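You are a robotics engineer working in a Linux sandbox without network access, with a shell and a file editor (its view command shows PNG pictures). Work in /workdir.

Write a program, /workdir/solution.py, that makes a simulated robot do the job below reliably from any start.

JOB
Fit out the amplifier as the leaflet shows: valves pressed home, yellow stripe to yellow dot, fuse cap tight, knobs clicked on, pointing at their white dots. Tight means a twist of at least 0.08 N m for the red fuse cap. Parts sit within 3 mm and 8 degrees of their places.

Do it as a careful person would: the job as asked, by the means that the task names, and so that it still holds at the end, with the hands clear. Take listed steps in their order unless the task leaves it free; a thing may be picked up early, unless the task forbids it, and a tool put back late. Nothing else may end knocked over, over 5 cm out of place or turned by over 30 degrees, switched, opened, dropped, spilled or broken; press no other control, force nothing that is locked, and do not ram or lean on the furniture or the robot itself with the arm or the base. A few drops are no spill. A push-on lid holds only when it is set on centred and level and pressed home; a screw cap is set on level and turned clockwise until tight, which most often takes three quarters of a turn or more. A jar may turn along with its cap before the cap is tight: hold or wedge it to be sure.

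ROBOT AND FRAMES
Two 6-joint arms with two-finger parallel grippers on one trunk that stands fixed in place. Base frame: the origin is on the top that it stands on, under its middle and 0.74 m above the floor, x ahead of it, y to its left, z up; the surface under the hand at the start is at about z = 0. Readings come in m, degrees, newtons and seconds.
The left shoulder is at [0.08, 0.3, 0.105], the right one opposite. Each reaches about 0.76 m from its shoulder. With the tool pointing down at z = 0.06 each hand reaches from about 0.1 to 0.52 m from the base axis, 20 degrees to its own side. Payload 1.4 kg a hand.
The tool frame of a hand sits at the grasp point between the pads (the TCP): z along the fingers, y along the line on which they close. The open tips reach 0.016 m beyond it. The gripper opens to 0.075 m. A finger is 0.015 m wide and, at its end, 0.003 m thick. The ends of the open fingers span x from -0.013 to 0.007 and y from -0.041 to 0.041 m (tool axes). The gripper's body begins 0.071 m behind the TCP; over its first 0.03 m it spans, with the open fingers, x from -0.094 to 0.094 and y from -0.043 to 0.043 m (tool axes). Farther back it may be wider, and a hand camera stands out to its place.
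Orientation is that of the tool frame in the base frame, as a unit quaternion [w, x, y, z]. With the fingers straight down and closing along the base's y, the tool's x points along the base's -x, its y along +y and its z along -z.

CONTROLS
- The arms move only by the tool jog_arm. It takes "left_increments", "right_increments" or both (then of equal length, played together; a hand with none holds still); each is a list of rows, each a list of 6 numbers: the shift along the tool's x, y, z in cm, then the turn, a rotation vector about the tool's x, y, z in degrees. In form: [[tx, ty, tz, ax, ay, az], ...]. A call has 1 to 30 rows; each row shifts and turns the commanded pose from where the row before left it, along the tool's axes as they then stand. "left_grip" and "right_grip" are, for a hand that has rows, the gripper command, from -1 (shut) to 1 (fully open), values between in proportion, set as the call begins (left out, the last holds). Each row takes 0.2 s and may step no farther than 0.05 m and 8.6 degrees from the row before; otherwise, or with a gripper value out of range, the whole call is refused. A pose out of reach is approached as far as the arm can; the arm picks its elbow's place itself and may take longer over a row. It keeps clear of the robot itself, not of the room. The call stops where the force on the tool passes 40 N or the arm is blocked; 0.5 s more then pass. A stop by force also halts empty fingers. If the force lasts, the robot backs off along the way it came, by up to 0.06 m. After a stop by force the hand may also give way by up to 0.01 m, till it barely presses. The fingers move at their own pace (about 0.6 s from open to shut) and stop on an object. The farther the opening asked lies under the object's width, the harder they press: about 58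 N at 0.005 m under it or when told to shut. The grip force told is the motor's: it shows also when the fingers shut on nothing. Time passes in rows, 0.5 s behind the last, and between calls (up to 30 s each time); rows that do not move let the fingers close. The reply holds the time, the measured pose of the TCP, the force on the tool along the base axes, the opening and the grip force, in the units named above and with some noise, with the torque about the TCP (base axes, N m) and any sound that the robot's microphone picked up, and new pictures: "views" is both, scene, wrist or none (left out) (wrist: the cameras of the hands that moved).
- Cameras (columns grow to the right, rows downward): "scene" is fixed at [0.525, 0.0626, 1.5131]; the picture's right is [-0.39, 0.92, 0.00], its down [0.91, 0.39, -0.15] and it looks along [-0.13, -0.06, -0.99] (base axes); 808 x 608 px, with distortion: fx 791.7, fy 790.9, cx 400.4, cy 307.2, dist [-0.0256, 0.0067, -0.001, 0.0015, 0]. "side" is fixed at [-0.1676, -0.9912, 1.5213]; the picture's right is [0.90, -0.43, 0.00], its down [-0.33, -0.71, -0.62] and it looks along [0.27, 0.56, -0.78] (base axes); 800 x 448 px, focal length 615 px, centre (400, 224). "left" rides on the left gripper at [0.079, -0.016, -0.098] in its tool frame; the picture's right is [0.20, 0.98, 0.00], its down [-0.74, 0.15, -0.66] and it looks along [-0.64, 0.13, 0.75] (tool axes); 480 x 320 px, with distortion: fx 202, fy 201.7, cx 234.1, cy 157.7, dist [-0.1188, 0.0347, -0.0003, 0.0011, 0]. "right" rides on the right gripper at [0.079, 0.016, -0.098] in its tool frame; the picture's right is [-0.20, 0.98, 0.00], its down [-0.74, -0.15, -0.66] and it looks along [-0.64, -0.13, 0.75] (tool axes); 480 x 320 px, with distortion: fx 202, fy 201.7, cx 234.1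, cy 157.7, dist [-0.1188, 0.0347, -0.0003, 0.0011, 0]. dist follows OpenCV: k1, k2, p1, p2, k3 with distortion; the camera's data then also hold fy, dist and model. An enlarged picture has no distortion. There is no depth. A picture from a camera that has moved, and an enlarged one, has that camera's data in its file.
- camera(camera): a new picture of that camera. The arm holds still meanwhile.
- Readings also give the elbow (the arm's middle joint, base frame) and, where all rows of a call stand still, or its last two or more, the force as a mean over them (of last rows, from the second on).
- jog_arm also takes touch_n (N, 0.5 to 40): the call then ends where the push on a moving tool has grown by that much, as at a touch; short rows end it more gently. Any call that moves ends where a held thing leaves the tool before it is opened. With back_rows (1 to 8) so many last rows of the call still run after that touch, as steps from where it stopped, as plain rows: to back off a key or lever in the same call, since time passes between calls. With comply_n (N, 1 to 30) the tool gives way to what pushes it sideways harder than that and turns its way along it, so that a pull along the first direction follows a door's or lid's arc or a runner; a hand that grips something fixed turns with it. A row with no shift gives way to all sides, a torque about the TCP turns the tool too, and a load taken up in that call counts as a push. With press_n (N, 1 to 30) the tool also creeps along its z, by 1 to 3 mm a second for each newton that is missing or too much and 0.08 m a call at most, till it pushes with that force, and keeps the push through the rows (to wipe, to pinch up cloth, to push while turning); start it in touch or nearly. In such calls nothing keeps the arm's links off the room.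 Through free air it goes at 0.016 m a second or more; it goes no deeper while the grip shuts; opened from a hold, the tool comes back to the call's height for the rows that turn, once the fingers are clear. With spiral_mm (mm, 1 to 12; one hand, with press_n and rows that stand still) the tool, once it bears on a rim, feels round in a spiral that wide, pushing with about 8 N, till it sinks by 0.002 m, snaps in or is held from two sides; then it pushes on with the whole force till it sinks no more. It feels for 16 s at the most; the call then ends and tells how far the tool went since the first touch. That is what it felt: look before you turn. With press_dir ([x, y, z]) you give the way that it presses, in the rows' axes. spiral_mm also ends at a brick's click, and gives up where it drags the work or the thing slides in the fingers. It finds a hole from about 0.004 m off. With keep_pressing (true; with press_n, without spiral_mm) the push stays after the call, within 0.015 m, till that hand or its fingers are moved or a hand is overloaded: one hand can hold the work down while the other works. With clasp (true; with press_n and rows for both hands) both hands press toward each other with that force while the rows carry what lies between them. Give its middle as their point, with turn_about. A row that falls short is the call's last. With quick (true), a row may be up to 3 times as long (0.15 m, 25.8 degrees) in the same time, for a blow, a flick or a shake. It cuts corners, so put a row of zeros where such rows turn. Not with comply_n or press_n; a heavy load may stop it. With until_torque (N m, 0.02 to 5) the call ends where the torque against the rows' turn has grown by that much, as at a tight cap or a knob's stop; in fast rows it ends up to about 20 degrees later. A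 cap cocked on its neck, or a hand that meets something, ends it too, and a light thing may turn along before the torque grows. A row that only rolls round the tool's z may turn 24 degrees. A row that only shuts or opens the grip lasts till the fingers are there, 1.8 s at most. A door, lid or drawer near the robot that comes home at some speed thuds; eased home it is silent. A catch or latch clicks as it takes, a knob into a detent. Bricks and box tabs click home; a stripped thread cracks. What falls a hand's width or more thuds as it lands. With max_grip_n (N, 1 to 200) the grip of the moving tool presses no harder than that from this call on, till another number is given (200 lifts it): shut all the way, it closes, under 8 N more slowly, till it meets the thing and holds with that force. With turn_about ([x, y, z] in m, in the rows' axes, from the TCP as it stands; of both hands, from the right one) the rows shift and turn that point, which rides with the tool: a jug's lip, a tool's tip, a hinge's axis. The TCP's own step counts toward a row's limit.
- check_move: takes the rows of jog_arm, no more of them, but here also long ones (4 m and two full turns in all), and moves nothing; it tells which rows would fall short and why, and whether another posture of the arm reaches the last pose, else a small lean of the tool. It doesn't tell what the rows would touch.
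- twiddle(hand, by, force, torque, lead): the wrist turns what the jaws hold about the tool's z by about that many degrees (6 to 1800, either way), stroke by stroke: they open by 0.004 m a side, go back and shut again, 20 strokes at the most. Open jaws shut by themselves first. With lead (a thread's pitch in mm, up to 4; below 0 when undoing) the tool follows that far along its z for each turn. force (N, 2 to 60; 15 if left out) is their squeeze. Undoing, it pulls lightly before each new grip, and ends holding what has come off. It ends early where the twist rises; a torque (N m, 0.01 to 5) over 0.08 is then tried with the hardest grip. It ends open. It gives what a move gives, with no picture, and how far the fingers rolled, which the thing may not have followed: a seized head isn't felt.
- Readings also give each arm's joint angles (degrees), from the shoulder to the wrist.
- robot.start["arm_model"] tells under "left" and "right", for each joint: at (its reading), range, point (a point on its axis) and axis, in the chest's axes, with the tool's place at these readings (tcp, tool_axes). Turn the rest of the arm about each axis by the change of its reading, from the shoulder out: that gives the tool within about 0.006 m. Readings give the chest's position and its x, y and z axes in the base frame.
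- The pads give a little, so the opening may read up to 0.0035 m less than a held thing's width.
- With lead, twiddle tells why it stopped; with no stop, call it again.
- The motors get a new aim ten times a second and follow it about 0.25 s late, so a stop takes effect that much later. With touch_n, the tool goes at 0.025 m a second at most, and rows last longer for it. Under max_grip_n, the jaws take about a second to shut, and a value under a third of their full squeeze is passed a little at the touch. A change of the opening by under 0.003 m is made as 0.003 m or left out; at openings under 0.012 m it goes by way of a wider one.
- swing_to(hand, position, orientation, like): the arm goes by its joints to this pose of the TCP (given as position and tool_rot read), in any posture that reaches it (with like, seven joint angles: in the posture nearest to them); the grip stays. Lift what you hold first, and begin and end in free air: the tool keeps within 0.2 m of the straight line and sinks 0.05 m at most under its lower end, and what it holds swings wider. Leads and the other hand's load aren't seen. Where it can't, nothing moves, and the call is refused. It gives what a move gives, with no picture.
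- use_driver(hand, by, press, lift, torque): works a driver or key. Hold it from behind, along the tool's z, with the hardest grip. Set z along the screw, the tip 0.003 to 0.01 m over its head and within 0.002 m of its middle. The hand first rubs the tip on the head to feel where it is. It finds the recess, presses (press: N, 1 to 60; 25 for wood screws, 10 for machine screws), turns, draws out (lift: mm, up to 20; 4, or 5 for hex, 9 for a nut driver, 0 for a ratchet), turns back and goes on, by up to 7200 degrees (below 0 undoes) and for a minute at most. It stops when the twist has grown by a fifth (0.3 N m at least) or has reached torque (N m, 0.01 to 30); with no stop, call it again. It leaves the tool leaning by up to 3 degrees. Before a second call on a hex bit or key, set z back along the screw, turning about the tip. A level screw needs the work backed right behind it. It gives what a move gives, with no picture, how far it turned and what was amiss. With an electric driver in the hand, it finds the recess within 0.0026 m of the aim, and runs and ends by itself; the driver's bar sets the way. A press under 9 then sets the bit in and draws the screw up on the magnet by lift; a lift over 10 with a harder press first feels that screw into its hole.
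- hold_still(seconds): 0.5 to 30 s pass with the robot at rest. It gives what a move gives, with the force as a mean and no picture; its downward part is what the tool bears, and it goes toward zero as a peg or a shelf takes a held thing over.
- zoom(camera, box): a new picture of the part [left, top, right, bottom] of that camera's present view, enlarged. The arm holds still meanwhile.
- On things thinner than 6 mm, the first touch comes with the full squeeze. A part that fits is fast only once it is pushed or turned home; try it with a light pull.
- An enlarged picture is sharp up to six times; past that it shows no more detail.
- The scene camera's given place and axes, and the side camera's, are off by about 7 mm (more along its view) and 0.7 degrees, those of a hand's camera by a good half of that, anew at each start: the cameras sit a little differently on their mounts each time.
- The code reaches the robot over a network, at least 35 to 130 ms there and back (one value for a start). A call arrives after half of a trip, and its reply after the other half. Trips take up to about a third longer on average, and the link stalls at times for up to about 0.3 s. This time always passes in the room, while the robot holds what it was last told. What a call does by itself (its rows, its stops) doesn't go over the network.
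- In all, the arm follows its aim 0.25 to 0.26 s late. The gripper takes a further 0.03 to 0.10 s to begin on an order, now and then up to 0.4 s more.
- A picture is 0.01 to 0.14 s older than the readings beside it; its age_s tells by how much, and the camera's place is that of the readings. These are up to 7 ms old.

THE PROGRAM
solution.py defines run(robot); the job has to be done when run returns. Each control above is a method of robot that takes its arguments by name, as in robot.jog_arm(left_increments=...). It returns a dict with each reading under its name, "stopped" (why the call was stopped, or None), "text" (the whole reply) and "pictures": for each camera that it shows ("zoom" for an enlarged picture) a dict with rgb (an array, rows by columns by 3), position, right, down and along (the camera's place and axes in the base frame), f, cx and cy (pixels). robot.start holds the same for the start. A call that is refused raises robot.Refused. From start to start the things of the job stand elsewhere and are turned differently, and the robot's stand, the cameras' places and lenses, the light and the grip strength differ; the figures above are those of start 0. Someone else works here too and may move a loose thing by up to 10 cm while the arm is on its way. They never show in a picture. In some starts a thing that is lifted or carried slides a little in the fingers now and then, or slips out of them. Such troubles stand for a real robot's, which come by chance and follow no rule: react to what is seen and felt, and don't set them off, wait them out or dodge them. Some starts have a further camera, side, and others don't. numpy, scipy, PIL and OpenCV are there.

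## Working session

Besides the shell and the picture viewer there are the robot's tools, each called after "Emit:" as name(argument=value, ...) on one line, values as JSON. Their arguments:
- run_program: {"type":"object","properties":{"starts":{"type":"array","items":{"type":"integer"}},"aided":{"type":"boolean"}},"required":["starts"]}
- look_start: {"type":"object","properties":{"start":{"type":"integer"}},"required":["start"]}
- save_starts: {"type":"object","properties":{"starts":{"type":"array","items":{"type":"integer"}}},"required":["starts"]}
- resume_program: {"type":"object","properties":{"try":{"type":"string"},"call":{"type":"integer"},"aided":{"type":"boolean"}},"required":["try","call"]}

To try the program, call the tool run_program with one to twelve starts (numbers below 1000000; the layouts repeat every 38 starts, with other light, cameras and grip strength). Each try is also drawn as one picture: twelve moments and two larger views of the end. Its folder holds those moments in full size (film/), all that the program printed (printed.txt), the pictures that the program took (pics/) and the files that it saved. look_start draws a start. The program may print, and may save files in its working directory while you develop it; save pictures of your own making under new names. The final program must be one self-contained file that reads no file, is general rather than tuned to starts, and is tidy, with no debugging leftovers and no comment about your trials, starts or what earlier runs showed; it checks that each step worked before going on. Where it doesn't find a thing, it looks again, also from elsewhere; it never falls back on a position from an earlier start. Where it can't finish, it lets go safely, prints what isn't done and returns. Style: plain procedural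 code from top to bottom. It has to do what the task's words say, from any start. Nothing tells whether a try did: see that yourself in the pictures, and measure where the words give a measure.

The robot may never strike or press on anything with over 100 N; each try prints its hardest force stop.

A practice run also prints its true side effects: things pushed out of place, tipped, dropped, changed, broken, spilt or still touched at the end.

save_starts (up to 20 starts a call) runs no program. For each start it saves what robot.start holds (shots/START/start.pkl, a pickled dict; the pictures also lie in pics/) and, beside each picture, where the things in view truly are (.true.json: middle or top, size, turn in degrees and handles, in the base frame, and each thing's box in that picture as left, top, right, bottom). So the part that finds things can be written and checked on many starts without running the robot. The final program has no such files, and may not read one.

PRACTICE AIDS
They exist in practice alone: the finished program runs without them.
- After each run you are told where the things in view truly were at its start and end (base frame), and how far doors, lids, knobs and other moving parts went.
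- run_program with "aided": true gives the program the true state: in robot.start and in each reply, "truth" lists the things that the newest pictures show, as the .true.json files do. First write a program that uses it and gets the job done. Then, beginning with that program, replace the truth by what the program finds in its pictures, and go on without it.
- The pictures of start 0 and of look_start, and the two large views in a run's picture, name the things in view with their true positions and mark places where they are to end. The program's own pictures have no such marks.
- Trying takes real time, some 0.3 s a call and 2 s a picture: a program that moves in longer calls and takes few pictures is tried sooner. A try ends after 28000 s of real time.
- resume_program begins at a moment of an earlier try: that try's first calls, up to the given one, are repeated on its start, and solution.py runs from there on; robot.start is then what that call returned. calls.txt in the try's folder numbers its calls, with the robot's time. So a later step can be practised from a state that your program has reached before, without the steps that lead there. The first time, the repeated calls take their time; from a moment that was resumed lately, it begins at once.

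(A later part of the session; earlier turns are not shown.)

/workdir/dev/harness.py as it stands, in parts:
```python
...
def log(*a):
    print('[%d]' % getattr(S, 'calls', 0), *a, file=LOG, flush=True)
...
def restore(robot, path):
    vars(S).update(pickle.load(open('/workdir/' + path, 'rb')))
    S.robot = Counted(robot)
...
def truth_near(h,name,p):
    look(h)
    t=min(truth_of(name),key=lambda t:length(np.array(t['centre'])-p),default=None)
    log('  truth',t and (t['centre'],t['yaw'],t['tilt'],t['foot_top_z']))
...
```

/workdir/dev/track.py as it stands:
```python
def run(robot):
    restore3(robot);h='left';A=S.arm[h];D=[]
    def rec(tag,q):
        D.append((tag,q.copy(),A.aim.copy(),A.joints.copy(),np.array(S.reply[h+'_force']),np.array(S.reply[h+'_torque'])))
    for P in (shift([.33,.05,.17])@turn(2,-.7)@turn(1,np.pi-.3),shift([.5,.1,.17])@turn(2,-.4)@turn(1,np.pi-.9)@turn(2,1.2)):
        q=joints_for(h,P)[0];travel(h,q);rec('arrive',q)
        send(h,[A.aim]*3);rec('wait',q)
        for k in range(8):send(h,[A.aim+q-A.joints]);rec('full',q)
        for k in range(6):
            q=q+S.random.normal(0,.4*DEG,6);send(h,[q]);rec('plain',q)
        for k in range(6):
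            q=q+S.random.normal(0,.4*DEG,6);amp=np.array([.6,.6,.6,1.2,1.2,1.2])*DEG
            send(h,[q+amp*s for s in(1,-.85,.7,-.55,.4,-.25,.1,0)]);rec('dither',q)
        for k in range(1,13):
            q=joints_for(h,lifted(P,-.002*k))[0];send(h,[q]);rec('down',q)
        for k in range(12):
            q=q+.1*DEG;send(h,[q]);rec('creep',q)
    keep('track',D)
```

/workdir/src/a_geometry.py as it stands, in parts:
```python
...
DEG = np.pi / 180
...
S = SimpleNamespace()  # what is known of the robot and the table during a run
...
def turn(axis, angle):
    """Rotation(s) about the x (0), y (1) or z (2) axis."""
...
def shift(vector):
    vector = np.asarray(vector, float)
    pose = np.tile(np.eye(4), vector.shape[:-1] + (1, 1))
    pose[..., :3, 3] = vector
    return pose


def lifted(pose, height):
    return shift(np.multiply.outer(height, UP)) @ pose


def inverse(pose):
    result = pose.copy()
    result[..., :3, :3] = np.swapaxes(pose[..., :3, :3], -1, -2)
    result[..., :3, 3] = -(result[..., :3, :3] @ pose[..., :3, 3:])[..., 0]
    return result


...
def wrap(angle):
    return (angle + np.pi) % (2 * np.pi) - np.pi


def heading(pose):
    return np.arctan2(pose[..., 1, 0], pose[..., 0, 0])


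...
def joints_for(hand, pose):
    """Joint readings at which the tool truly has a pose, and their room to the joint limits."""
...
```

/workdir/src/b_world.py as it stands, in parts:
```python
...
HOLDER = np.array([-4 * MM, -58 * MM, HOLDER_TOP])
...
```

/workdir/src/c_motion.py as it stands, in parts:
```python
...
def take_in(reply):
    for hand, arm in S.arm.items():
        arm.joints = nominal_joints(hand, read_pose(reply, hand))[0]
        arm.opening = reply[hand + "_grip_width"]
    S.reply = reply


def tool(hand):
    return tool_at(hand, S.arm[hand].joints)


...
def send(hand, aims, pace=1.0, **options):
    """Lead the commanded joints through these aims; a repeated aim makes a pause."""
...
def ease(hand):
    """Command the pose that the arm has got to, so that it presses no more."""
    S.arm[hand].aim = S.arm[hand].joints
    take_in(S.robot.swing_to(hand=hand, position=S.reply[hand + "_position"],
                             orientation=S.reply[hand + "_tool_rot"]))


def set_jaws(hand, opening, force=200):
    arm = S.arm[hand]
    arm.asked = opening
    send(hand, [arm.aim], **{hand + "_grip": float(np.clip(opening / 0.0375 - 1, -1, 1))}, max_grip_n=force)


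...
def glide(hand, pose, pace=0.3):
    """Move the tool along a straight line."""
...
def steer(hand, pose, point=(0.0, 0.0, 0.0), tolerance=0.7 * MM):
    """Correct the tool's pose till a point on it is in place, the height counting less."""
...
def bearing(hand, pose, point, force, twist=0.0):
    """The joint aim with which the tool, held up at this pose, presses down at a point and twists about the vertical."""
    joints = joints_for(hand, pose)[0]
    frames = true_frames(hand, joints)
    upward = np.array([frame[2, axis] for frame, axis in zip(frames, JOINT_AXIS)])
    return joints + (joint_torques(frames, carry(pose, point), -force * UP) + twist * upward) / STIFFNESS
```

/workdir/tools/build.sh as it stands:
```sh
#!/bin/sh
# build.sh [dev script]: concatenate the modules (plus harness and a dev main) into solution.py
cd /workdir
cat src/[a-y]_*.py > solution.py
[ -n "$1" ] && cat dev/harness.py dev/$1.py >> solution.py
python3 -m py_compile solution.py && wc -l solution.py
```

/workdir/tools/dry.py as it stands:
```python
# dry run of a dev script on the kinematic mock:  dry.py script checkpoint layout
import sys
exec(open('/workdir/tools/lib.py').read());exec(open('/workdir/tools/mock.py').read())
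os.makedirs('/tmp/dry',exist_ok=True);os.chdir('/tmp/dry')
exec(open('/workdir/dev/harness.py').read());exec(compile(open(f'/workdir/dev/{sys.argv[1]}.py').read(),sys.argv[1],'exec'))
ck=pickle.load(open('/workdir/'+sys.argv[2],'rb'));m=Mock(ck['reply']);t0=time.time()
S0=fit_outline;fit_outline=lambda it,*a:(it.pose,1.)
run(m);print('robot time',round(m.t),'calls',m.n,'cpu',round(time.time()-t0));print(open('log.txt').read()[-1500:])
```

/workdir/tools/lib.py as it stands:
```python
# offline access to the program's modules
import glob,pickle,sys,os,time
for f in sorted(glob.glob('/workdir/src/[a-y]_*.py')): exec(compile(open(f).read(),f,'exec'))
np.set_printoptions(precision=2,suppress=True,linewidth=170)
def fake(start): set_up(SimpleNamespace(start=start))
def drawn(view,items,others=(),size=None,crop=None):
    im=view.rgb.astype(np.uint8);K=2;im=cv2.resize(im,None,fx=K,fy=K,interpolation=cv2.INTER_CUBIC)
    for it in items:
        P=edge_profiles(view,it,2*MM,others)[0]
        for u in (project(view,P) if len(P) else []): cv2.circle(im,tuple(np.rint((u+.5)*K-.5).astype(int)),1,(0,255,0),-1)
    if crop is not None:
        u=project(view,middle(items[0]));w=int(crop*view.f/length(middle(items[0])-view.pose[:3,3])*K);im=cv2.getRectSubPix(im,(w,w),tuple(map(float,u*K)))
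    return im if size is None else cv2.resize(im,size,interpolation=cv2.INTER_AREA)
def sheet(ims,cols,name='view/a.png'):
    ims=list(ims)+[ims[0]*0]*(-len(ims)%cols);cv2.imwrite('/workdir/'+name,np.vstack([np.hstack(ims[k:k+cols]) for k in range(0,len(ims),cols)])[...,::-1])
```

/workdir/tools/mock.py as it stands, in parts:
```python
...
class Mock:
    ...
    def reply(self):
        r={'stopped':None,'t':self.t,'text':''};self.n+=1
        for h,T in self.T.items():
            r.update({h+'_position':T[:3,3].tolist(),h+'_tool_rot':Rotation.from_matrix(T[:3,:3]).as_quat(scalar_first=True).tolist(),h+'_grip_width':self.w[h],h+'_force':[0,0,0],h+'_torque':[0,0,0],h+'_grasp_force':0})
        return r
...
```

Emit:
resume_program(try="runs/019_start3", call=146, aided=true)

```text
start 3: the program ran to its end; ended at 293 s after 105 calls; force stops 0; side effects: va lid is still touched; picture: runs/020_start3/film.png
truly, at the start (base frame, m): amplifier chassis middle [0.29, 0.023, 0.052], turned 6.0 degrees; screening can middle [0.351, -0.24, 0.04], turned -87.0 degrees; screening can middle [0.175, -0.302, 0.04], turned 28.0 degrees; cartridge fuse middle [0.421, -0.327, 0.02], turned -99.0 degrees; tall valve middle [0.212, 0.362, 0.015], turned -125.0 degrees; tall valve middle [0.347, 0.204, 0.057], turned -92.0 degrees; tall valve middle [0.349, 0.367, 0.015], turned -73.0 degrees; tall valve middle [0.493, 0.374, 0.015], turned -76.0 degrees; fat valve middle [0.588, 0.23, 0.023], turned -3.0 degrees; short valve middle [0.278, 0.207, 0.041], turned -92.0 degrees; short valve middle [0.393, -0.159, 0.016], turned -180.0 degrees; red fuse cap middle [0.357, -0.323, 0.013], turned -102.0 degrees; cream knob middle [0.294, -0.247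, 0.009], turned -74.0 degrees; cream knob middle [0.168, -0.187, 0.009], turned 169.0 degrees; cream knob middle [0.229, -0.236, 0.009], turned -81.0 degrees; small valve block middle [0.426, -0.295, 0.009], turned -99.0 degrees
truly, at the end (base frame, m): amplifier chassis middle [0.29, 0.023, 0.052], turned 6.0 degrees; screening can middle [0.236, -0.041, 0.092], turned -86.0 degrees; screening can middle [0.175, -0.302, 0.04], turned 28.0 degrees; tall valve middle [0.212, 0.362, 0.015], turned -125.0 degrees; tall valve middle [0.347, 0.204, 0.057], turned -92.0 degrees; tall valve middle [0.349, 0.367, 0.015], turned -73.0 degrees; tall valve middle [0.493, 0.374, 0.015], turned -76.0 degrees; fat valve middle [0.588, 0.23, 0.023], turned -3.0 degrees; short valve middle [0.278, 0.207, 0.041], turned -92.0 degrees; short valve middle [0.393, -0.159, 0.016], turned 180.0 degrees; red fuse cap middle [0.292, -0.034, 0.08], turned -42.0 degrees; cream knob middle [0.294, -0.247, 0.009], turned -74.0 degrees; cream knob middle [0.168, -0.187, 0.009], turned 169.0 degrees; cream knob middle [0.381, -0.024, 0.065], turned -41.0 degrees; large valve block middle [0.349, 0.237, 0.009], turned -92.0 degrees; brass thumb nut middle [0.212, 0.67, 0.008], turned -90.0 degrees
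```

```bash
cd /workdir; cat runs/020_start3/log.txt | cut -c1-200
```

```text
[147] ===== can
[147] grip 0 -10 room 12.6 clear 34
[150] refit [-1.69 -2.65  0.5 ] 0.75
[157] gripped  F [0.6, -0.5, -0.6] T [0.01, 0.03, 0.04] w 38.4 g 12 
[158] lifted  F [0.9, -0.1, 0.0] T [0.01, -0.01, -0.02] w 38.4 g 12 
[159] hand base moved [ 0.14 -1.01  0.33] turn [ 0.07 -0.06  0.  ] 0.73
[161] hand base moved [-0.17  0.02  0.05] turn [-0.09 -0.06  0.02] 0.69
[162]   truth ([0.235, -0.039, 0.118], -86.0, 0, [0.078, 0.157])
[162] checkpoint can t 210.3
[170]   tap [0. 0.] [-0.07 -1.97  7.31] [1.1, 1.2, -0.1]
[171]   truth ([0.237, -0.041, 0.099], -87.0, 1, [0.059, 0.139])
[172] F=3 off [ 0.  -1.9  2.8] rot [-0.6  0.3 -0.3] F [0.6, 0.7, 0.7] T [0.02, -0.01, 0.02] w 38.4 g 12 
[173] F=6 off [ 0.  -2.5  0.1] rot [-0.7  0.4 -0.3] F [-0.1, 0.6, 1.2] T [0.06, -0.01, 0.02] w 38.4 g 11 
[174]   truth ([0.237, -0.041, 0.092], -87.0, 1, [0.052, 0.132])
[175] F=10 off [-0.4 -2.5 -0.4] rot [-0.7  0.3 -0.1] F [-0.9, 0.0, 4.7] T [0.11, -0.05, -0.03] w 38.4 g 12 
[176] F=14 off [-0.8 -2.8 -1.2] rot [-0.7  0.4 -0.1] F [0.0, 0.5, 10.2] T [0.07, -0.02, -0.03] w 38.6 g 12 
[177]   truth ([0.236, -0.042, 0.092], -86.0, 0, [0.052, 0.131])
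[179] eased off [-0.4 -2.5 -0.2] rot [-0.4  0.3 -0.2] F [0.0, 0.3, -0.4] T [-0.02, 0.0, 0.0] w 38.6 g 12 
[180] hand base moved [-0.55  0.46 -0.22] turn [-0.39 -0.51  0.06] 0.64
[180] eased off [ 0.1 -2.1  0.1] rot [ 0.  -0.3 -0.2] F [0.0, 0.3, -0.4] T [-0.02, 0.0, 0.0] w 38.6 g 12 
[181]   truth ([0.236, -0.042, 0.092], -86.0, 0, [0.052, 0.131])
[184]   truth ([0.236, -0.041, 0.092], -86.0, 0, [0.052, 0.131])
[184] ===== knob
[184] grip 20 -10 room 11.5 clear 2
[187] refit [-1.61 -2.14 -0.08] 0.76
[196] gripped  F [-0.6, -0.8, -0.7] T [-0.01, 0.01, -0.01] w 23.0 g 51 
[197] lifted  F [0.4, -0.8, -1.3] T [-0.01, 0.02, 0.0] w 23.0 g 51 
[198] hand base moved [ 1.86 -0.68 -0.5 ] turn [ 0.25  2.59 -0.02] 0.75
[200] hand base moved [ 0.55  0.13 -0.74] turn [-0.15  1.2   0.04] 0.75
[201]   truth ([0.381, -0.026, 0.092], -41.0, 3, [0.082, 0.102])
[201] checkpoint knob t 245.6
[206]   tap [0. 0.] [-0.95  0.54  2.68] [1.0, 0.3, -0.9]
[207]   truth ([0.381, -0.024, 0.067], -41.0, 4, [0.057, 0.077])
[208] F=3 off [-1.   0.1  1.2] rot [-0.1  0.  -0.1] F [1.0, 0.5, 2.7] T [0.03, 0.01, 0.02] w 23.0 g 51 
[209] F=6 off [-0.9 -0.3  0.4] rot [ 0.  -0.  -0.1] F [0.7, -0.9, 5.7] T [0.02, 0.06, -0.01] w 23.0 g 51 
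[210]   truth ([0.381, -0.024, 0.066], -41.0, 4, [0.056, 0.076])
[211] F=10 off [-0.8 -0.5 -0.3] rot [-0.2  0.1 -0. ] F [0.3, -1.0, 7.7] T [0.01, 0.06, -0.02] w 23.0 g 51 
[212] F=14 off [-1.5 -0.8 -1.3] rot [-0.3 -0.  -0. ] F [1.5, 0.4, 12.4] T [-0.03, 0.07, -0.01] w 23.0 g 51 
[213]   truth ([0.381, -0.024, 0.065], -41.0, 4, [0.055, 0.075])
[214] F=18 off [-1.5 -0.7 -2.2] rot [-0.5  0.1 -0. ] F [-0.6, -1.5, 15.4] T [0.03, 0.01, 0.02] w 23.0 g 51 
[215] F=22 off [-2.1 -0.8 -3.6] rot [-0.6  0.3 -0.2] F [0.3, -0.1, 18.6] T [0.08, 0.18, 0.0] w 23.0 g 51 {'heard': 'snap'}
[216]   truth ([0.381, -0.024, 0.065], -41.0, 2, [0.055, 0.074])
[217] F=26 off [-2.5 -2.6 -5.5] rot [-0.7  0.4 -0. ] F [2.0, -0.1, 22.1] T [-0.02, 0.11, 0.01] w 23.0 g 51 
[219] eased off [-0.7  0.1 -0.3] rot [ 0.6  0.2 -0. ] F [0.7, -1.1, 0.6] T [-0.32, 0.24, -0.04] w 23.0 g 51 
[220] hand base moved [-0.48 -0.16  0.58] turn [ 0.04 -1.95 -0.01] 0.72
[220] eased off [-0.1  0.2 -0.7] rot [ 1.2 -1.7 -0.1] F [0.7, -1.1, 0.6] T [-0.32, 0.24, -0.04] w 23.0 g 51 
[221]   truth ([0.381, -0.024, 0.065], -41.0, 2, [0.055, 0.074])
[224]   truth ([0.381, -0.024, 0.065], -41.0, 0, [0.056, 0.074])
[224] ===== cap
[224] grip 250 0 room 12.4 clear 8
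[227] refit [-1.62 -2.99  0.14] 0.82
[235] gripped  F [-0.2, 0.1, 1.4] T [0.0, 0.06, 0.0] w 23.7 g 51 
[236] lifted  F [-0.5, -0.3, -0.8] T [0.04, 0.0, -0.02] w 23.7 g 51 
[237] hand base moved [ 1.31 -0.82  0.46] turn [ 0.2   1.53 -0.01] 0.85
[239] hand base moved [ 0.09  0.01 -0.02] turn [-0.15  0.07  0.  ] 0.85
[240]   truth ([0.292, -0.036, 0.116], -42.0, 1, [0.102, 0.129])
[240] checkpoint cap t 283.7
[243]   tap [0. 0.] [ 0.09 -0.71  4.14] [0.7, -2.5, 2.4]
[244]   truth ([0.293, -0.034, 0.08], -42.0, 0, [0.067, 0.093])
[245] F=3 off [-0.5 -0.7  4. ] rot [0.  0.3 0. ] F [-1.3, -0.1, 2.7] T [-0.26, 0.09, -0.02] w 23.7 g 52 
[246] F=6 off [-0.7 -1.2  3.6] rot [-0.2  0.  -0.1] F [1.0, 1.1, 6.9] T [-0.38, 0.25, -0.03] w 23.7 g 51 
[247]   truth ([0.292, -0.034, 0.08], -42.0, 0, [0.067, 0.093])
[249] eased off [-0.1 -0.2  4.6] rot [ 0.1  0.1 -0.1] F [0.3, 0.5, -1.0] T [-0.24, 0.19, 0.02] w 23.7 g 51 
[250] hand base moved [ 0.64  0.06 -0.13] turn [-0.12  1.48  0.01] 0.85
[250] eased off [0.2 0.4 4.7] rot [ 1.4 -0.6 -0.1] F [0.3, 0.5, -1.0] T [-0.24, 0.19, 0.02] w 23.7 g 51 
[251]   truth ([0.292, -0.034, 0.08], -42.0, 0, [0.067, 0.093])
[251] checkpoint capon t 292.4
```

```bash
cd /workdir
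cat dev/prims.py > dev/cap1.py; cat >> dev/cap1.py <<'E'
def run(robot):
    restore(robot,'runs/020_start3/ck_capon.pkl');h='right';A=S.arm[h];C=S.chassis.pose
    goal=C@shift(HOLDER-[0,0,.007]);P=tool(h)@A.hold;G=inverse(P)@tool(h)
    base=shift(P[:3,3]);G=inverse(base)@tool(h);point=A.hold[:3,3]
    log('room',[round(float(joints_for(h,base@turn(2,a*DEG)@G)[1]/DEG)) for a in range(-90,91,30)])
    total=0
    for stroke in range(9):
        z=(tool(h)@A.hold)[2,3];base[2,3]=z;row=[]
        for a in (-15,-30,-45,-60):
            T=base@turn(2,a*DEG)@G
            try: send(h,[bearing(h,T,point,2)]*3,.5)
            except Setback as e: log(str(e)[:90])
            got=wrap(heading(tool(h))-heading(T))/DEG
            row.append('%.2f/%.1f%s'%(S.reply[h+'_torque'][2],got,S.reply.get('heard','')))
        log(stroke,row,'z %.1f'%((tool(h)@A.hold)[2,3]*1000),S.reply[h+'_force']);truth_near(h,'cap',goal[:3,3])
        set_jaws(h,.034);send(h,[joints_for(h,base@turn(2,a*DEG)@G)[0] for a in(-45,-30,-15,0,0)],.7);steer(h,base@G);set_jaws(h,0,12 if stroke<6 else 25 if stroke<7 else 200);send(h,[A.aim]*2)
    set_jaws(h,.04);glide(h,lifted(tool(h),.04));truth_near(h,'cap',goal[:3,3])
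E
python3 tools/dry.py cap1 runs/020_start3/ck_capon.pkl | head -1; grep room /tmp/dry/log.txt; tools/build.sh cap1
```

```text
robot time 123 calls 74 cpu 0
[251] room [-52, -38, -5, 18, 17, 16, 16]
1099 solution.py
```

Emit:
resume_program(try="runs/020_start3", call=251, aided=true)

```text
start 3: the program ran to its end; ended at 472 s after 138 calls; force stops 0; side effects: none; picture: runs/021_start3/film.png
truly, at the start (base frame, m): amplifier chassis middle [0.29, 0.023, 0.052], turned 6.0 degrees; screening can middle [0.351, -0.24, 0.04], turned -87.0 degrees; screening can middle [0.175, -0.302, 0.04], turned 28.0 degrees; cartridge fuse middle [0.421, -0.327, 0.02], turned -99.0 degrees; tall valve middle [0.212, 0.362, 0.015], turned -125.0 degrees; tall valve middle [0.347, 0.204, 0.057], turned -92.0 degrees; tall valve middle [0.349, 0.367, 0.015], turned -73.0 degrees; tall valve middle [0.493, 0.374, 0.015], turned -76.0 degrees; fat valve middle [0.588, 0.23, 0.023], turned -3.0 degrees; short valve middle [0.278, 0.207, 0.041], turned -92.0 degrees; short valve middle [0.393, -0.159, 0.016], turned -180.0 degrees; red fuse cap middle [0.357, -0.323, 0.013], turned -102.0 degrees; cream knob middle [0.294, -0.247, 0.009], turned -74.0 degrees; cream knob middle [0.168, -0.187, 0.009], turned 169.0 degrees; cream knob middle [0.229, -0.236, 0.009], turned -81.0 degrees; small valve block middle [0.426, -0.295, 0.009], turned -99.0 degrees
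truly, at the end (base frame, m): amplifier chassis middle [0.29, 0.023, 0.052], turned 6.0 degrees; screening can middle [0.236, -0.042, 0.092], turned -86.0 degrees; screening can middle [0.175, -0.302, 0.04], turned 28.0 degrees; tall valve middle [0.212, 0.362, 0.015], turned -125.0 degrees; tall valve middle [0.347, 0.204, 0.057], turned -92.0 degrees; tall valve middle [0.349, 0.367, 0.015], turned -73.0 degrees; tall valve middle [0.493, 0.374, 0.015], turned -76.0 degrees; fat valve middle [0.588, 0.23, 0.023], turned -3.0 degrees; short valve middle [0.278, 0.207, 0.041], turned -92.0 degrees; short valve middle [0.393, -0.159, 0.016], turned 180.0 degrees; red fuse cap middle [0.292, -0.034, 0.079], turned 96.0 degrees; cream knob middle [0.294, -0.247, 0.009], turned -74.0 degrees; cream knob middle [0.168, -0.187, 0.009], turned 169.0 degrees; cream knob middle [0.381, -0.024, 0.065], turned -41.0 degrees; brass thumb nut middle [0.212, 0.67, 0.008], turned -90.0 degrees; large valve block middle [0.349, 0.237, 0.009], turned -92.0 degrees
```

```bash
cd /workdir; cat runs/021_start3/log.txt | cut -c1-200
```

```text
[251] room [-52, -38, -5, 18, 17, 16, 16]
[255] 0 ['0.02/0.4', '0.06/5.3', '-0.02/20.3', '0.02/34.9'] z 66.3 [-2.3, 1.9, 0.3]
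[256]   truth ([0.292, -0.034, 0.08], -67.0, 0, [0.067, 0.093])
[270] 1 ['-0.03/33.9', '0.01/34.7', '0.06/34.8', '0.02/34.8'] z 66.6 [-0.3, -0.1, 1.6]
[271]   truth ([0.293, -0.034, 0.08], -92.0, 0, [0.067, 0.093])
[285] 2 ['-0.04/33.6', '0.02/34.6', '0.02/34.6', '0.01/35.1'] z 66.0 [-2.3, 1.0, 1.2]
[286]   truth ([0.293, -0.034, 0.08], -116.0, 0, [0.067, 0.093])
[300] 3 ['-0.02/33.9', '0.03/34.2', '0.01/34.7', '0.03/35.1'] z 64.9 [-0.7, 3.3, 0.5]
[301]   truth ([0.293, -0.034, 0.08], -141.0, 0, [0.067, 0.093])
[315] 4 ['-0.01/33.6', '0.07/34.7', '0.01/34.5', '0.00/35.2'] z 65.2 [-1.7, 1.6, 1.7]
[316]   truth ([0.292, -0.034, 0.08], -166.0, 0, [0.066, 0.093])
[330] 5 ['-0.02/33.8', '0.04/34.5', '0.05/34.5', '0.04/34.7'] z 65.2 [-0.5, 1.0, 0.3]
[331]   truth ([0.292, -0.034, 0.079], 169.0, 0, [0.066, 0.092])
[345] 6 ['0.01/33.6', '0.01/34.4', '0.04/34.4', '0.07/34.8'] z 64.4 [-0.1, 0.3, 0.9]
[346]   truth ([0.292, -0.034, 0.079], 145.0, 0, [0.066, 0.092])
[360] 7 ['0.04/34.0', '0.05/34.9', '-0.02/34.9', '-0.01/35.2'] z 64.3 [-1.2, 1.9, -0.5]
[361]   truth ([0.293, -0.034, 0.079], 119.0, 0, [0.066, 0.092])
[375] 8 ['-0.04/34.1', '-0.03/35.1', '-0.02/35.6', '0.04/35.1'] z 64.7 [-1.8, 1.0, 0.8]
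[376]   truth ([0.293, -0.034, 0.079], 96.0, 0, [0.066, 0.092])
[389]   truth ([0.292, -0.034, 0.079], 96.0, 0, [0.066, 0.092])
```

```bash
cd /workdir; cat dev/prims.py > dev/cap1.py; cat >> dev/cap1.py <<'E'
def run(robot):
    restore(robot,'runs/020_start3/ck_capon.pkl');h='right';A=S.arm[h];C=S.chassis.pose;S.calls=376
    goal=C@shift(HOLDER-[0,0,.007]);P=tool(h)@A.hold
    base=shift(P[:3,3]);G=inverse(base)@tool(h);point=A.hold[:3,3]
    take_in(robot.start);set_jaws(h,.036);ease(h);base[2,3]=.0655
    for stroke in range(7):
        set_jaws(h,.034);send(h,[joints_for(h,base@turn(2,a*DEG)@G)[0] for a in(-10,10,30,50,70,70)],.7);steer(h,base@turn(2,70*DEG)@G)
        set_jaws(h,0,(8,8,8,8,15,30,200)[stroke]);send(h,[A.aim]*2);row=[]
        for a in (60,50,40,30,20,10,0,-10):
            T=base@turn(2,a*DEG)@G
            try: send(h,[bearing(h,T,point,2)]*2,.5)
            except Setback as e: log(str(e)[:90])
            got=wrap(heading(tool(h))-heading(T))/DEG
            row.append('%.2f/%.1f%s'%(S.reply[h+'_torque'][2],got,S.reply.get('heard','')))
        log(stroke,' '.join(row),'z %.1f'%((tool(h)@A.hold)[2,3]*1000),S.reply[h+'_grasp_force']);truth_near(h,'cap',goal[:3,3])
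    set_jaws(h,.04);glide(h,lifted(tool(h),.04));truth_near(h,'cap',goal[:3,3])
E
python3 tools/dry.py cap1 runs/020_start3/ck_capon.pkl | head -1; tools/build.sh cap1
```

```text
robot time 129 calls 88 cpu 0
1098 solution.py
```

Emit:
resume_program(try="runs/021_start3", call=376, aided=true)

```text
start 3: the program ran to its end; ended at 613 s after 122 calls; force stops 0; side effects: none; picture: runs/022_start3/film.png
truly, at the start (base frame, m): amplifier chassis middle [0.29, 0.023, 0.052], turned 6.0 degrees; screening can middle [0.351, -0.24, 0.04], turned -87.0 degrees; screening can middle [0.175, -0.302, 0.04], turned 28.0 degrees; cartridge fuse middle [0.421, -0.327, 0.02], turned -99.0 degrees; tall valve middle [0.212, 0.362, 0.015], turned -125.0 degrees; tall valve middle [0.347, 0.204, 0.057], turned -92.0 degrees; tall valve middle [0.349, 0.367, 0.015], turned -73.0 degrees; tall valve middle [0.493, 0.374, 0.015], turned -76.0 degrees; fat valve middle [0.588, 0.23, 0.023], turned -3.0 degrees; short valve middle [0.278, 0.207, 0.041], turned -92.0 degrees; short valve middle [0.393, -0.159, 0.016], turned -180.0 degrees; red fuse cap middle [0.357, -0.323, 0.013], turned -102.0 degrees; cream knob middle [0.294, -0.247, 0.009], turned -74.0 degrees; cream knob middle [0.168, -0.187, 0.009], turned 169.0 degrees; cream knob middle [0.229, -0.236, 0.009], turned -81.0 degrees; small valve block middle [0.426, -0.295, 0.009], turned -99.0 degrees
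truly, at the end (base frame, m): amplifier chassis middle [0.29, 0.023, 0.052], turned 6.0 degrees; screening can middle [0.236, -0.041, 0.092], turned -86.0 degrees; screening can middle [0.175, -0.302, 0.04], turned 28.0 degrees; tall valve middle [0.212, 0.362, 0.015], turned -125.0 degrees; tall valve middle [0.347, 0.204, 0.057], turned -92.0 degrees; tall valve middle [0.349, 0.367, 0.015], turned -73.0 degrees; tall valve middle [0.493, 0.374, 0.015], turned -76.0 degrees; fat valve middle [0.588, 0.23, 0.023], turned -3.0 degrees; short valve middle [0.278, 0.207, 0.041], turned -92.0 degrees; short valve middle [0.393, -0.159, 0.016], turned 180.0 degrees; red fuse cap middle [0.292, -0.034, 0.077], turned -99.0 degrees; cream knob middle [0.294, -0.247, 0.009], turned -74.0 degrees; cream knob middle [0.168, -0.187, 0.009], turned 169.0 degrees; cream knob middle [0.381, -0.024, 0.065], turned -41.0 degrees; large valve block middle [0.349, 0.237, 0.009], turned -92.0 degrees; brass thumb nut middle [0.212, 0.67, 0.008], turned -90.0 degrees
```

```bash
cd /workdir; cat runs/022_start3/log.txt | cut -c1-200
```

```text
[396] 0 0.00/0.8 0.04/0.7 0.07/0.5 0.06/0.5 0.03/0.7 0.04/0.7 0.05/0.5 0.04/0.5 z 65.9 10.7
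[397]   truth ([0.292, -0.034, 0.079], 16.0, 0, [0.066, 0.092])
[413] 1 0.02/0.8 -0.02/0.6 0.05/0.6 0.05/0.8 0.03/0.6 0.00/0.7 0.02/0.4 0.00/0.6 z 64.9 10.5
[414]   truth ([0.292, -0.034, 0.078], -62.0, 0, [0.065, 0.091])
[427] 2 0.00/0.7 0.00/0.7 0.01/0.6 0.02/0.8 -0.05/0.5 0.00/0.4 0.00/0.7 0.05/0.4 z 64.6 10.8
[428]   truth ([0.292, -0.034, 0.078], -141.0, 0, [0.065, 0.091])
[445] 3 0.01/0.8 0.02/0.7 0.01/1.0 0.03/0.6 0.01/1.1 0.00/0.7 0.01/0.8 0.01/0.5 z 65.2 10.3
[446]   truth ([0.293, -0.034, 0.078], 139.0, 0, [0.065, 0.091])
[459] 4 0.02/1.2 0.01/0.8 0.00/0.6 0.01/0.8 0.00/0.7 0.03/0.7 0.01/0.9 0.02/1.0 z 64.8 14.1
[460]   truth ([0.293, -0.034, 0.077], 60.0, 0, [0.064, 0.09])
[476] 5 0.03/0.9 0.05/0.9 0.00/1.0 0.03/0.6 0.04/0.7 0.01/0.9 0.01/0.7 -0.01/0.9 z 64.7 29.5
[477]   truth ([0.292, -0.034, 0.077], -19.0, 0, [0.064, 0.09])
[494] 6 0.01/1.0 0.02/0.9 0.04/0.6 0.02/1.0 0.01/0.7 0.05/1.0 0.01/0.8 0.06/0.6 z 65.3 50.8
[495]   truth ([0.292, -0.034, 0.077], -99.0, 0, [0.064, 0.09])
[498]   truth ([0.292, -0.034, 0.077], -99.0, 0, [0.064, 0.09])
```

```bash
cd /workdir; python3 - <<'E'
s=open('dev/cap1.py').read()
s=s.replace('S.calls=376','S.calls=495').replace('base[2,3]=.0655','base[2,3]=.0635;tight=0').replace('range(7)','range(12)').replace('(8,8,8,8,15,30,200)[stroke]','(8,15,30,200,200)[tight]')
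s=s.replace("row.append(","top=max(top,got);row.append(").replace("row=[]","row=[];top=0").replace(";truth_near(h,'cap',goal[:3,3])\n    set_jaws(h,.04)",";truth_near(h,'cap',goal[:3,3])\n        if tight or top>1.6:tight+=1\n        if tight==5:break\n    set_jaws(h,.04)")
open('dev/cap1.py','w').write(s)
E
python3 tools/dry.py cap1 runs/020_start3/ck_capon.pkl | head -1; tools/build.sh cap1
```

```text
robot time 219 calls 148 cpu 1
1100 solution.py
```

Emit:
resume_program(try="runs/022_start3", call=495, aided=true)

```text
start 3: the program ran to its end; ended at 786 s after 136 calls; force stops 0; side effects: none; picture: runs/023_start3/film.png
truly, at the start (base frame, m): amplifier chassis middle [0.29, 0.023, 0.052], turned 6.0 degrees; screening can middle [0.351, -0.24, 0.04], turned -87.0 degrees; screening can middle [0.175, -0.302, 0.04], turned 28.0 degrees; cartridge fuse middle [0.421, -0.327, 0.02], turned -99.0 degrees; tall valve middle [0.212, 0.362, 0.015], turned -125.0 degrees; tall valve middle [0.347, 0.204, 0.057], turned -92.0 degrees; tall valve middle [0.349, 0.367, 0.015], turned -73.0 degrees; tall valve middle [0.493, 0.374, 0.015], turned -76.0 degrees; fat valve middle [0.588, 0.23, 0.023], turned -3.0 degrees; short valve middle [0.278, 0.207, 0.041], turned -92.0 degrees; short valve middle [0.393, -0.159, 0.016], turned -180.0 degrees; red fuse cap middle [0.357, -0.323, 0.013], turned -102.0 degrees; cream knob middle [0.294, -0.247, 0.009], turned -74.0 degrees; cream knob middle [0.168, -0.187, 0.009], turned 169.0 degrees; cream knob middle [0.229, -0.236, 0.009], turned -81.0 degrees; small valve block middle [0.426, -0.295, 0.009], turned -99.0 degrees
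truly, at the end (base frame, m): amplifier chassis middle [0.29, 0.023, 0.052], turned 6.0 degrees; screening can middle [0.236, -0.041, 0.092], turned -86.0 degrees; screening can middle [0.175, -0.302, 0.04], turned 28.0 degrees; tall valve middle [0.212, 0.362, 0.015], turned -125.0 degrees; tall valve middle [0.347, 0.204, 0.057], turned -92.0 degrees; tall valve middle [0.349, 0.367, 0.015], turned -73.0 degrees; tall valve middle [0.493, 0.374, 0.015], turned -76.0 degrees; fat valve middle [0.588, 0.23, 0.023], turned -3.0 degrees; short valve middle [0.278, 0.207, 0.041], turned -92.0 degrees; short valve middle [0.393, -0.159, 0.016], turned 180.0 degrees; red fuse cap middle [0.292, -0.034, 0.076], turned -42.0 degrees; cream knob middle [0.294, -0.247, 0.009], turned -74.0 degrees; cream knob middle [0.168, -0.187, 0.009], turned 169.0 degrees; cream knob middle [0.381, -0.024, 0.065], turned -41.0 degrees; large valve block middle [0.349, 0.237, 0.009], turned -92.0 degrees; brass thumb nut middle [0.212, 0.67, 0.008], turned -90.0 degrees
```

```bash
cd /workdir; cat runs/023_start3/log.txt | cut -c1-200
```

```text
[511] 0 0.04/0.3 0.07/0.5 0.04/0.6 -0.02/0.3 0.03/1.1 0.01/0.4 0.03/0.4 -0.02/0.5 z 62.5 7.4
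[512]   truth ([0.292, -0.034, 0.076], -177.0, 0, [0.063, 0.09])
[525] 1 0.04/0.8 0.01/0.7 0.03/0.7 0.03/0.5 0.02/0.7 0.01/0.4 -0.02/0.9 0.04/0.6 z 62.4 10.6
[526]   truth ([0.292, -0.034, 0.076], 104.0, 0, [0.063, 0.089])
[544] 2 0.04/0.6 0.02/0.8 0.06/0.7 0.00/0.6 0.02/0.9 0.01/0.4 -0.02/0.7 0.01/0.5 z 62.1 10.6
[545]   truth ([0.292, -0.034, 0.076], 24.0, 0, [0.063, 0.089])
[562] 3 0.00/0.8 0.00/0.7 0.00/0.7 -0.01/1.0 0.03/1.0 0.07/1.5 0.10/1.4 0.16/1.6 z 62.1 9.6
[563]   truth ([0.292, -0.034, 0.076], -42.0, 0, [0.063, 0.089])
[576] 4 0.17/1.6 0.02/1.5 0.16/2.1 0.25/2.2 0.08/2.2 0.14/1.5 0.13/2.0 0.12/1.6 z 61.6 13.9
[577]   truth ([0.292, -0.034, 0.076], -42.0, 0, [0.063, 0.089])
[594] 5 0.28/3.1 0.27/2.2 0.41/3.4 0.35/3.0 0.23/2.7 0.26/2.4 0.35/2.4 0.35/2.7 z 61.9 29.1
[595]   truth ([0.292, -0.034, 0.076], -42.0, 0, [0.063, 0.089])
[613] 6 0.64/5.4 0.37/4.0 0.54/4.4 0.60/5.2 0.51/4.7 0.49/3.9 0.72/5.1 0.72/4.7 z 62.8 51.0
[614]   truth ([0.292, -0.034, 0.076], -42.0, 0, [0.062, 0.089])
[627] 7 0.60/5.2 0.45/4.1 0.60/4.8 0.58/5.0 0.53/4.7 0.47/3.6 0.73/5.6 0.59/4.7 z 62.9 50.5
[628]   truth ([0.292, -0.034, 0.076], -42.0, 0, [0.063, 0.089])
[631]   truth ([0.292, -0.034, 0.076], -42.0, 0, [0.063, 0.089])
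```

```bash
cd /workdir
cat tools/crops.py; cat tools/t_chassis.py; python3 - <<'E'
import pickle,cv2,numpy as np
ims=[]
for i in (0,1,2,4,5,6,7,8,9,10,11,12):
    d=pickle.load(open(f'/workdir/data/survey{i}.pkl','rb'));ims.append(cv2.resize(d['scene'][0]['rgb'] if 'rgb' in d['scene'][0] else d['scene'][0]['pictures']['zoom']['rgb'],(500,376),interpolation=cv2.INTER_AREA))
print(d.keys(),d['scene'][0].keys())
cv2.imwrite('/workdir/view/a.png',np.vstack([np.hstack(ims[k:k+4]) for k in (0,4,8)])[...,::-1])
E
```

```text
import pickle,cv2,numpy as np,sys
def proj(p,X):
    d=np.asarray(X)-p['position'];z=d@p['along'];return np.stack([d@p['right']/z*p['f']+p['cx']-.5,d@p['down']/z*p['f']+p['cy']-.5],-1)
rows=[]
for i in map(int,sys.argv[1:]):
    D=pickle.load(open(f'data/survey{i}.pkl','rb'));row=[]
    T={(t['name'],tuple(t['centre'])):t for t in D['start']['truth']+D['reply']['truth']}
    for (n,c),t in sorted(T.items()):
        if not any(k in n for k in('valve','can','knob','fuse')) or 'block' in n:continue
        best=None
        for z in D['scene'][1:]:
            p=z['pictures']['zoom'];u=proj(p,c);m=min(u[0],u[1],808-u[0],608-u[1])
            if best is None or m>best[0]:best=(m,p,u)
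        _,p,u=best;d=np.linalg.norm(np.array(c)-p['position']);w=int(.15*p['f']/d)
        row.append(cv2.resize(cv2.getRectSubPix(p['rgb'],(w,w),tuple(map(float,u))),(140,140),interpolation=cv2.INTER_AREA))
    row+=[row[0]*0]*(14-len(row));rows.append(np.hstack(row))
cv2.imwrite('view/a.png',np.vstack(rows)[...,::-1])
exec(open('/workdir/tools/lib.py').read())
for i in range(13):
    D=pickle.load(open(f'data/survey{i}.pkl','rb'));fake(D['start']);t0=time.time()
    T=[t for t in D['start']['truth'] if 'chassis' in t['name']][0]
    v=as_view('scene',D['scene'][0]['pictures']['zoom'])
    c,f=socket_pattern(v,shift([.4,0,0]),.4,np.arange(0,360,2)*DEG);t1=time.time()
    L=find_leaflet(v);t2=time.time()
    z=[as_view('scene',r['pictures']['zoom']) for r in D['scene'][1:]]
    w=min(z,key=lambda w:length(project(w,c[:3,3])-[404,304]));c2=chassis_from(w,c,.03)
    print(i,len(f),(c[:2,3]-T['centre'][:2])*1000,round(wrap(heading(c)-T['yaw']*DEG)/DEG,1),None if c2 is None else ((c2[:2,3]-T['centre'][:2])*1000,round(wrap(heading(c2)-T['yaw']*DEG)/DEG,1)),L[:2,3],round(heading(L)/DEG),'%.1f %.1f %.1f'%(t1-t0,t2-t1,time.time()-t2))
for h in SIDE: print(tool_at(h,parked(h))[:3,3])
dict_keys(['start', 'reply', 'scene', 'side']) dict_keys(['stopped', 'text', '0.99 times; it has an f, cx and cy of its own', 'truth', 'pictures'])
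```

View /workdir/view/a.png

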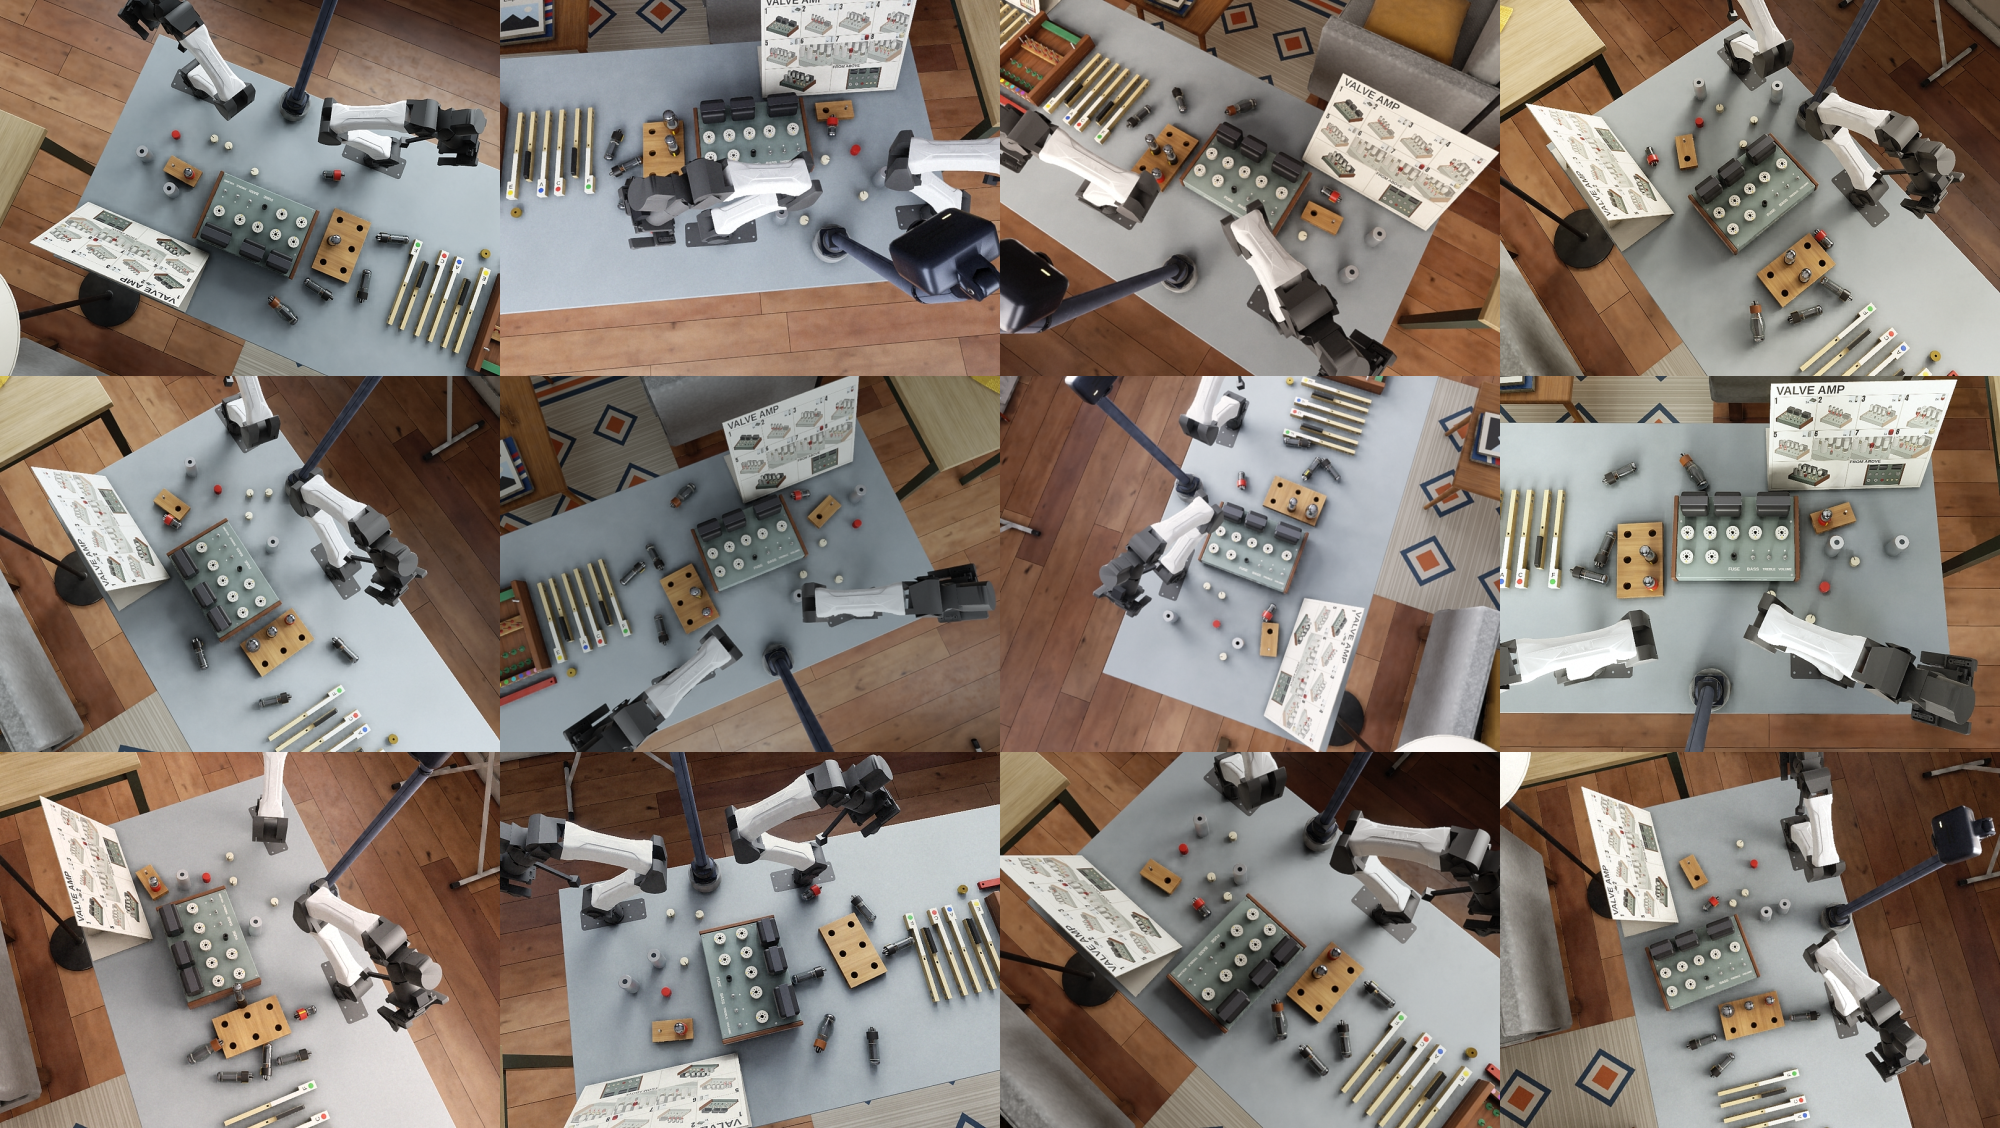

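```bash
cd /workdir; python3 tools/crops.py 0 2 6 7 9 10 11 12
```

```text
(no output)
```

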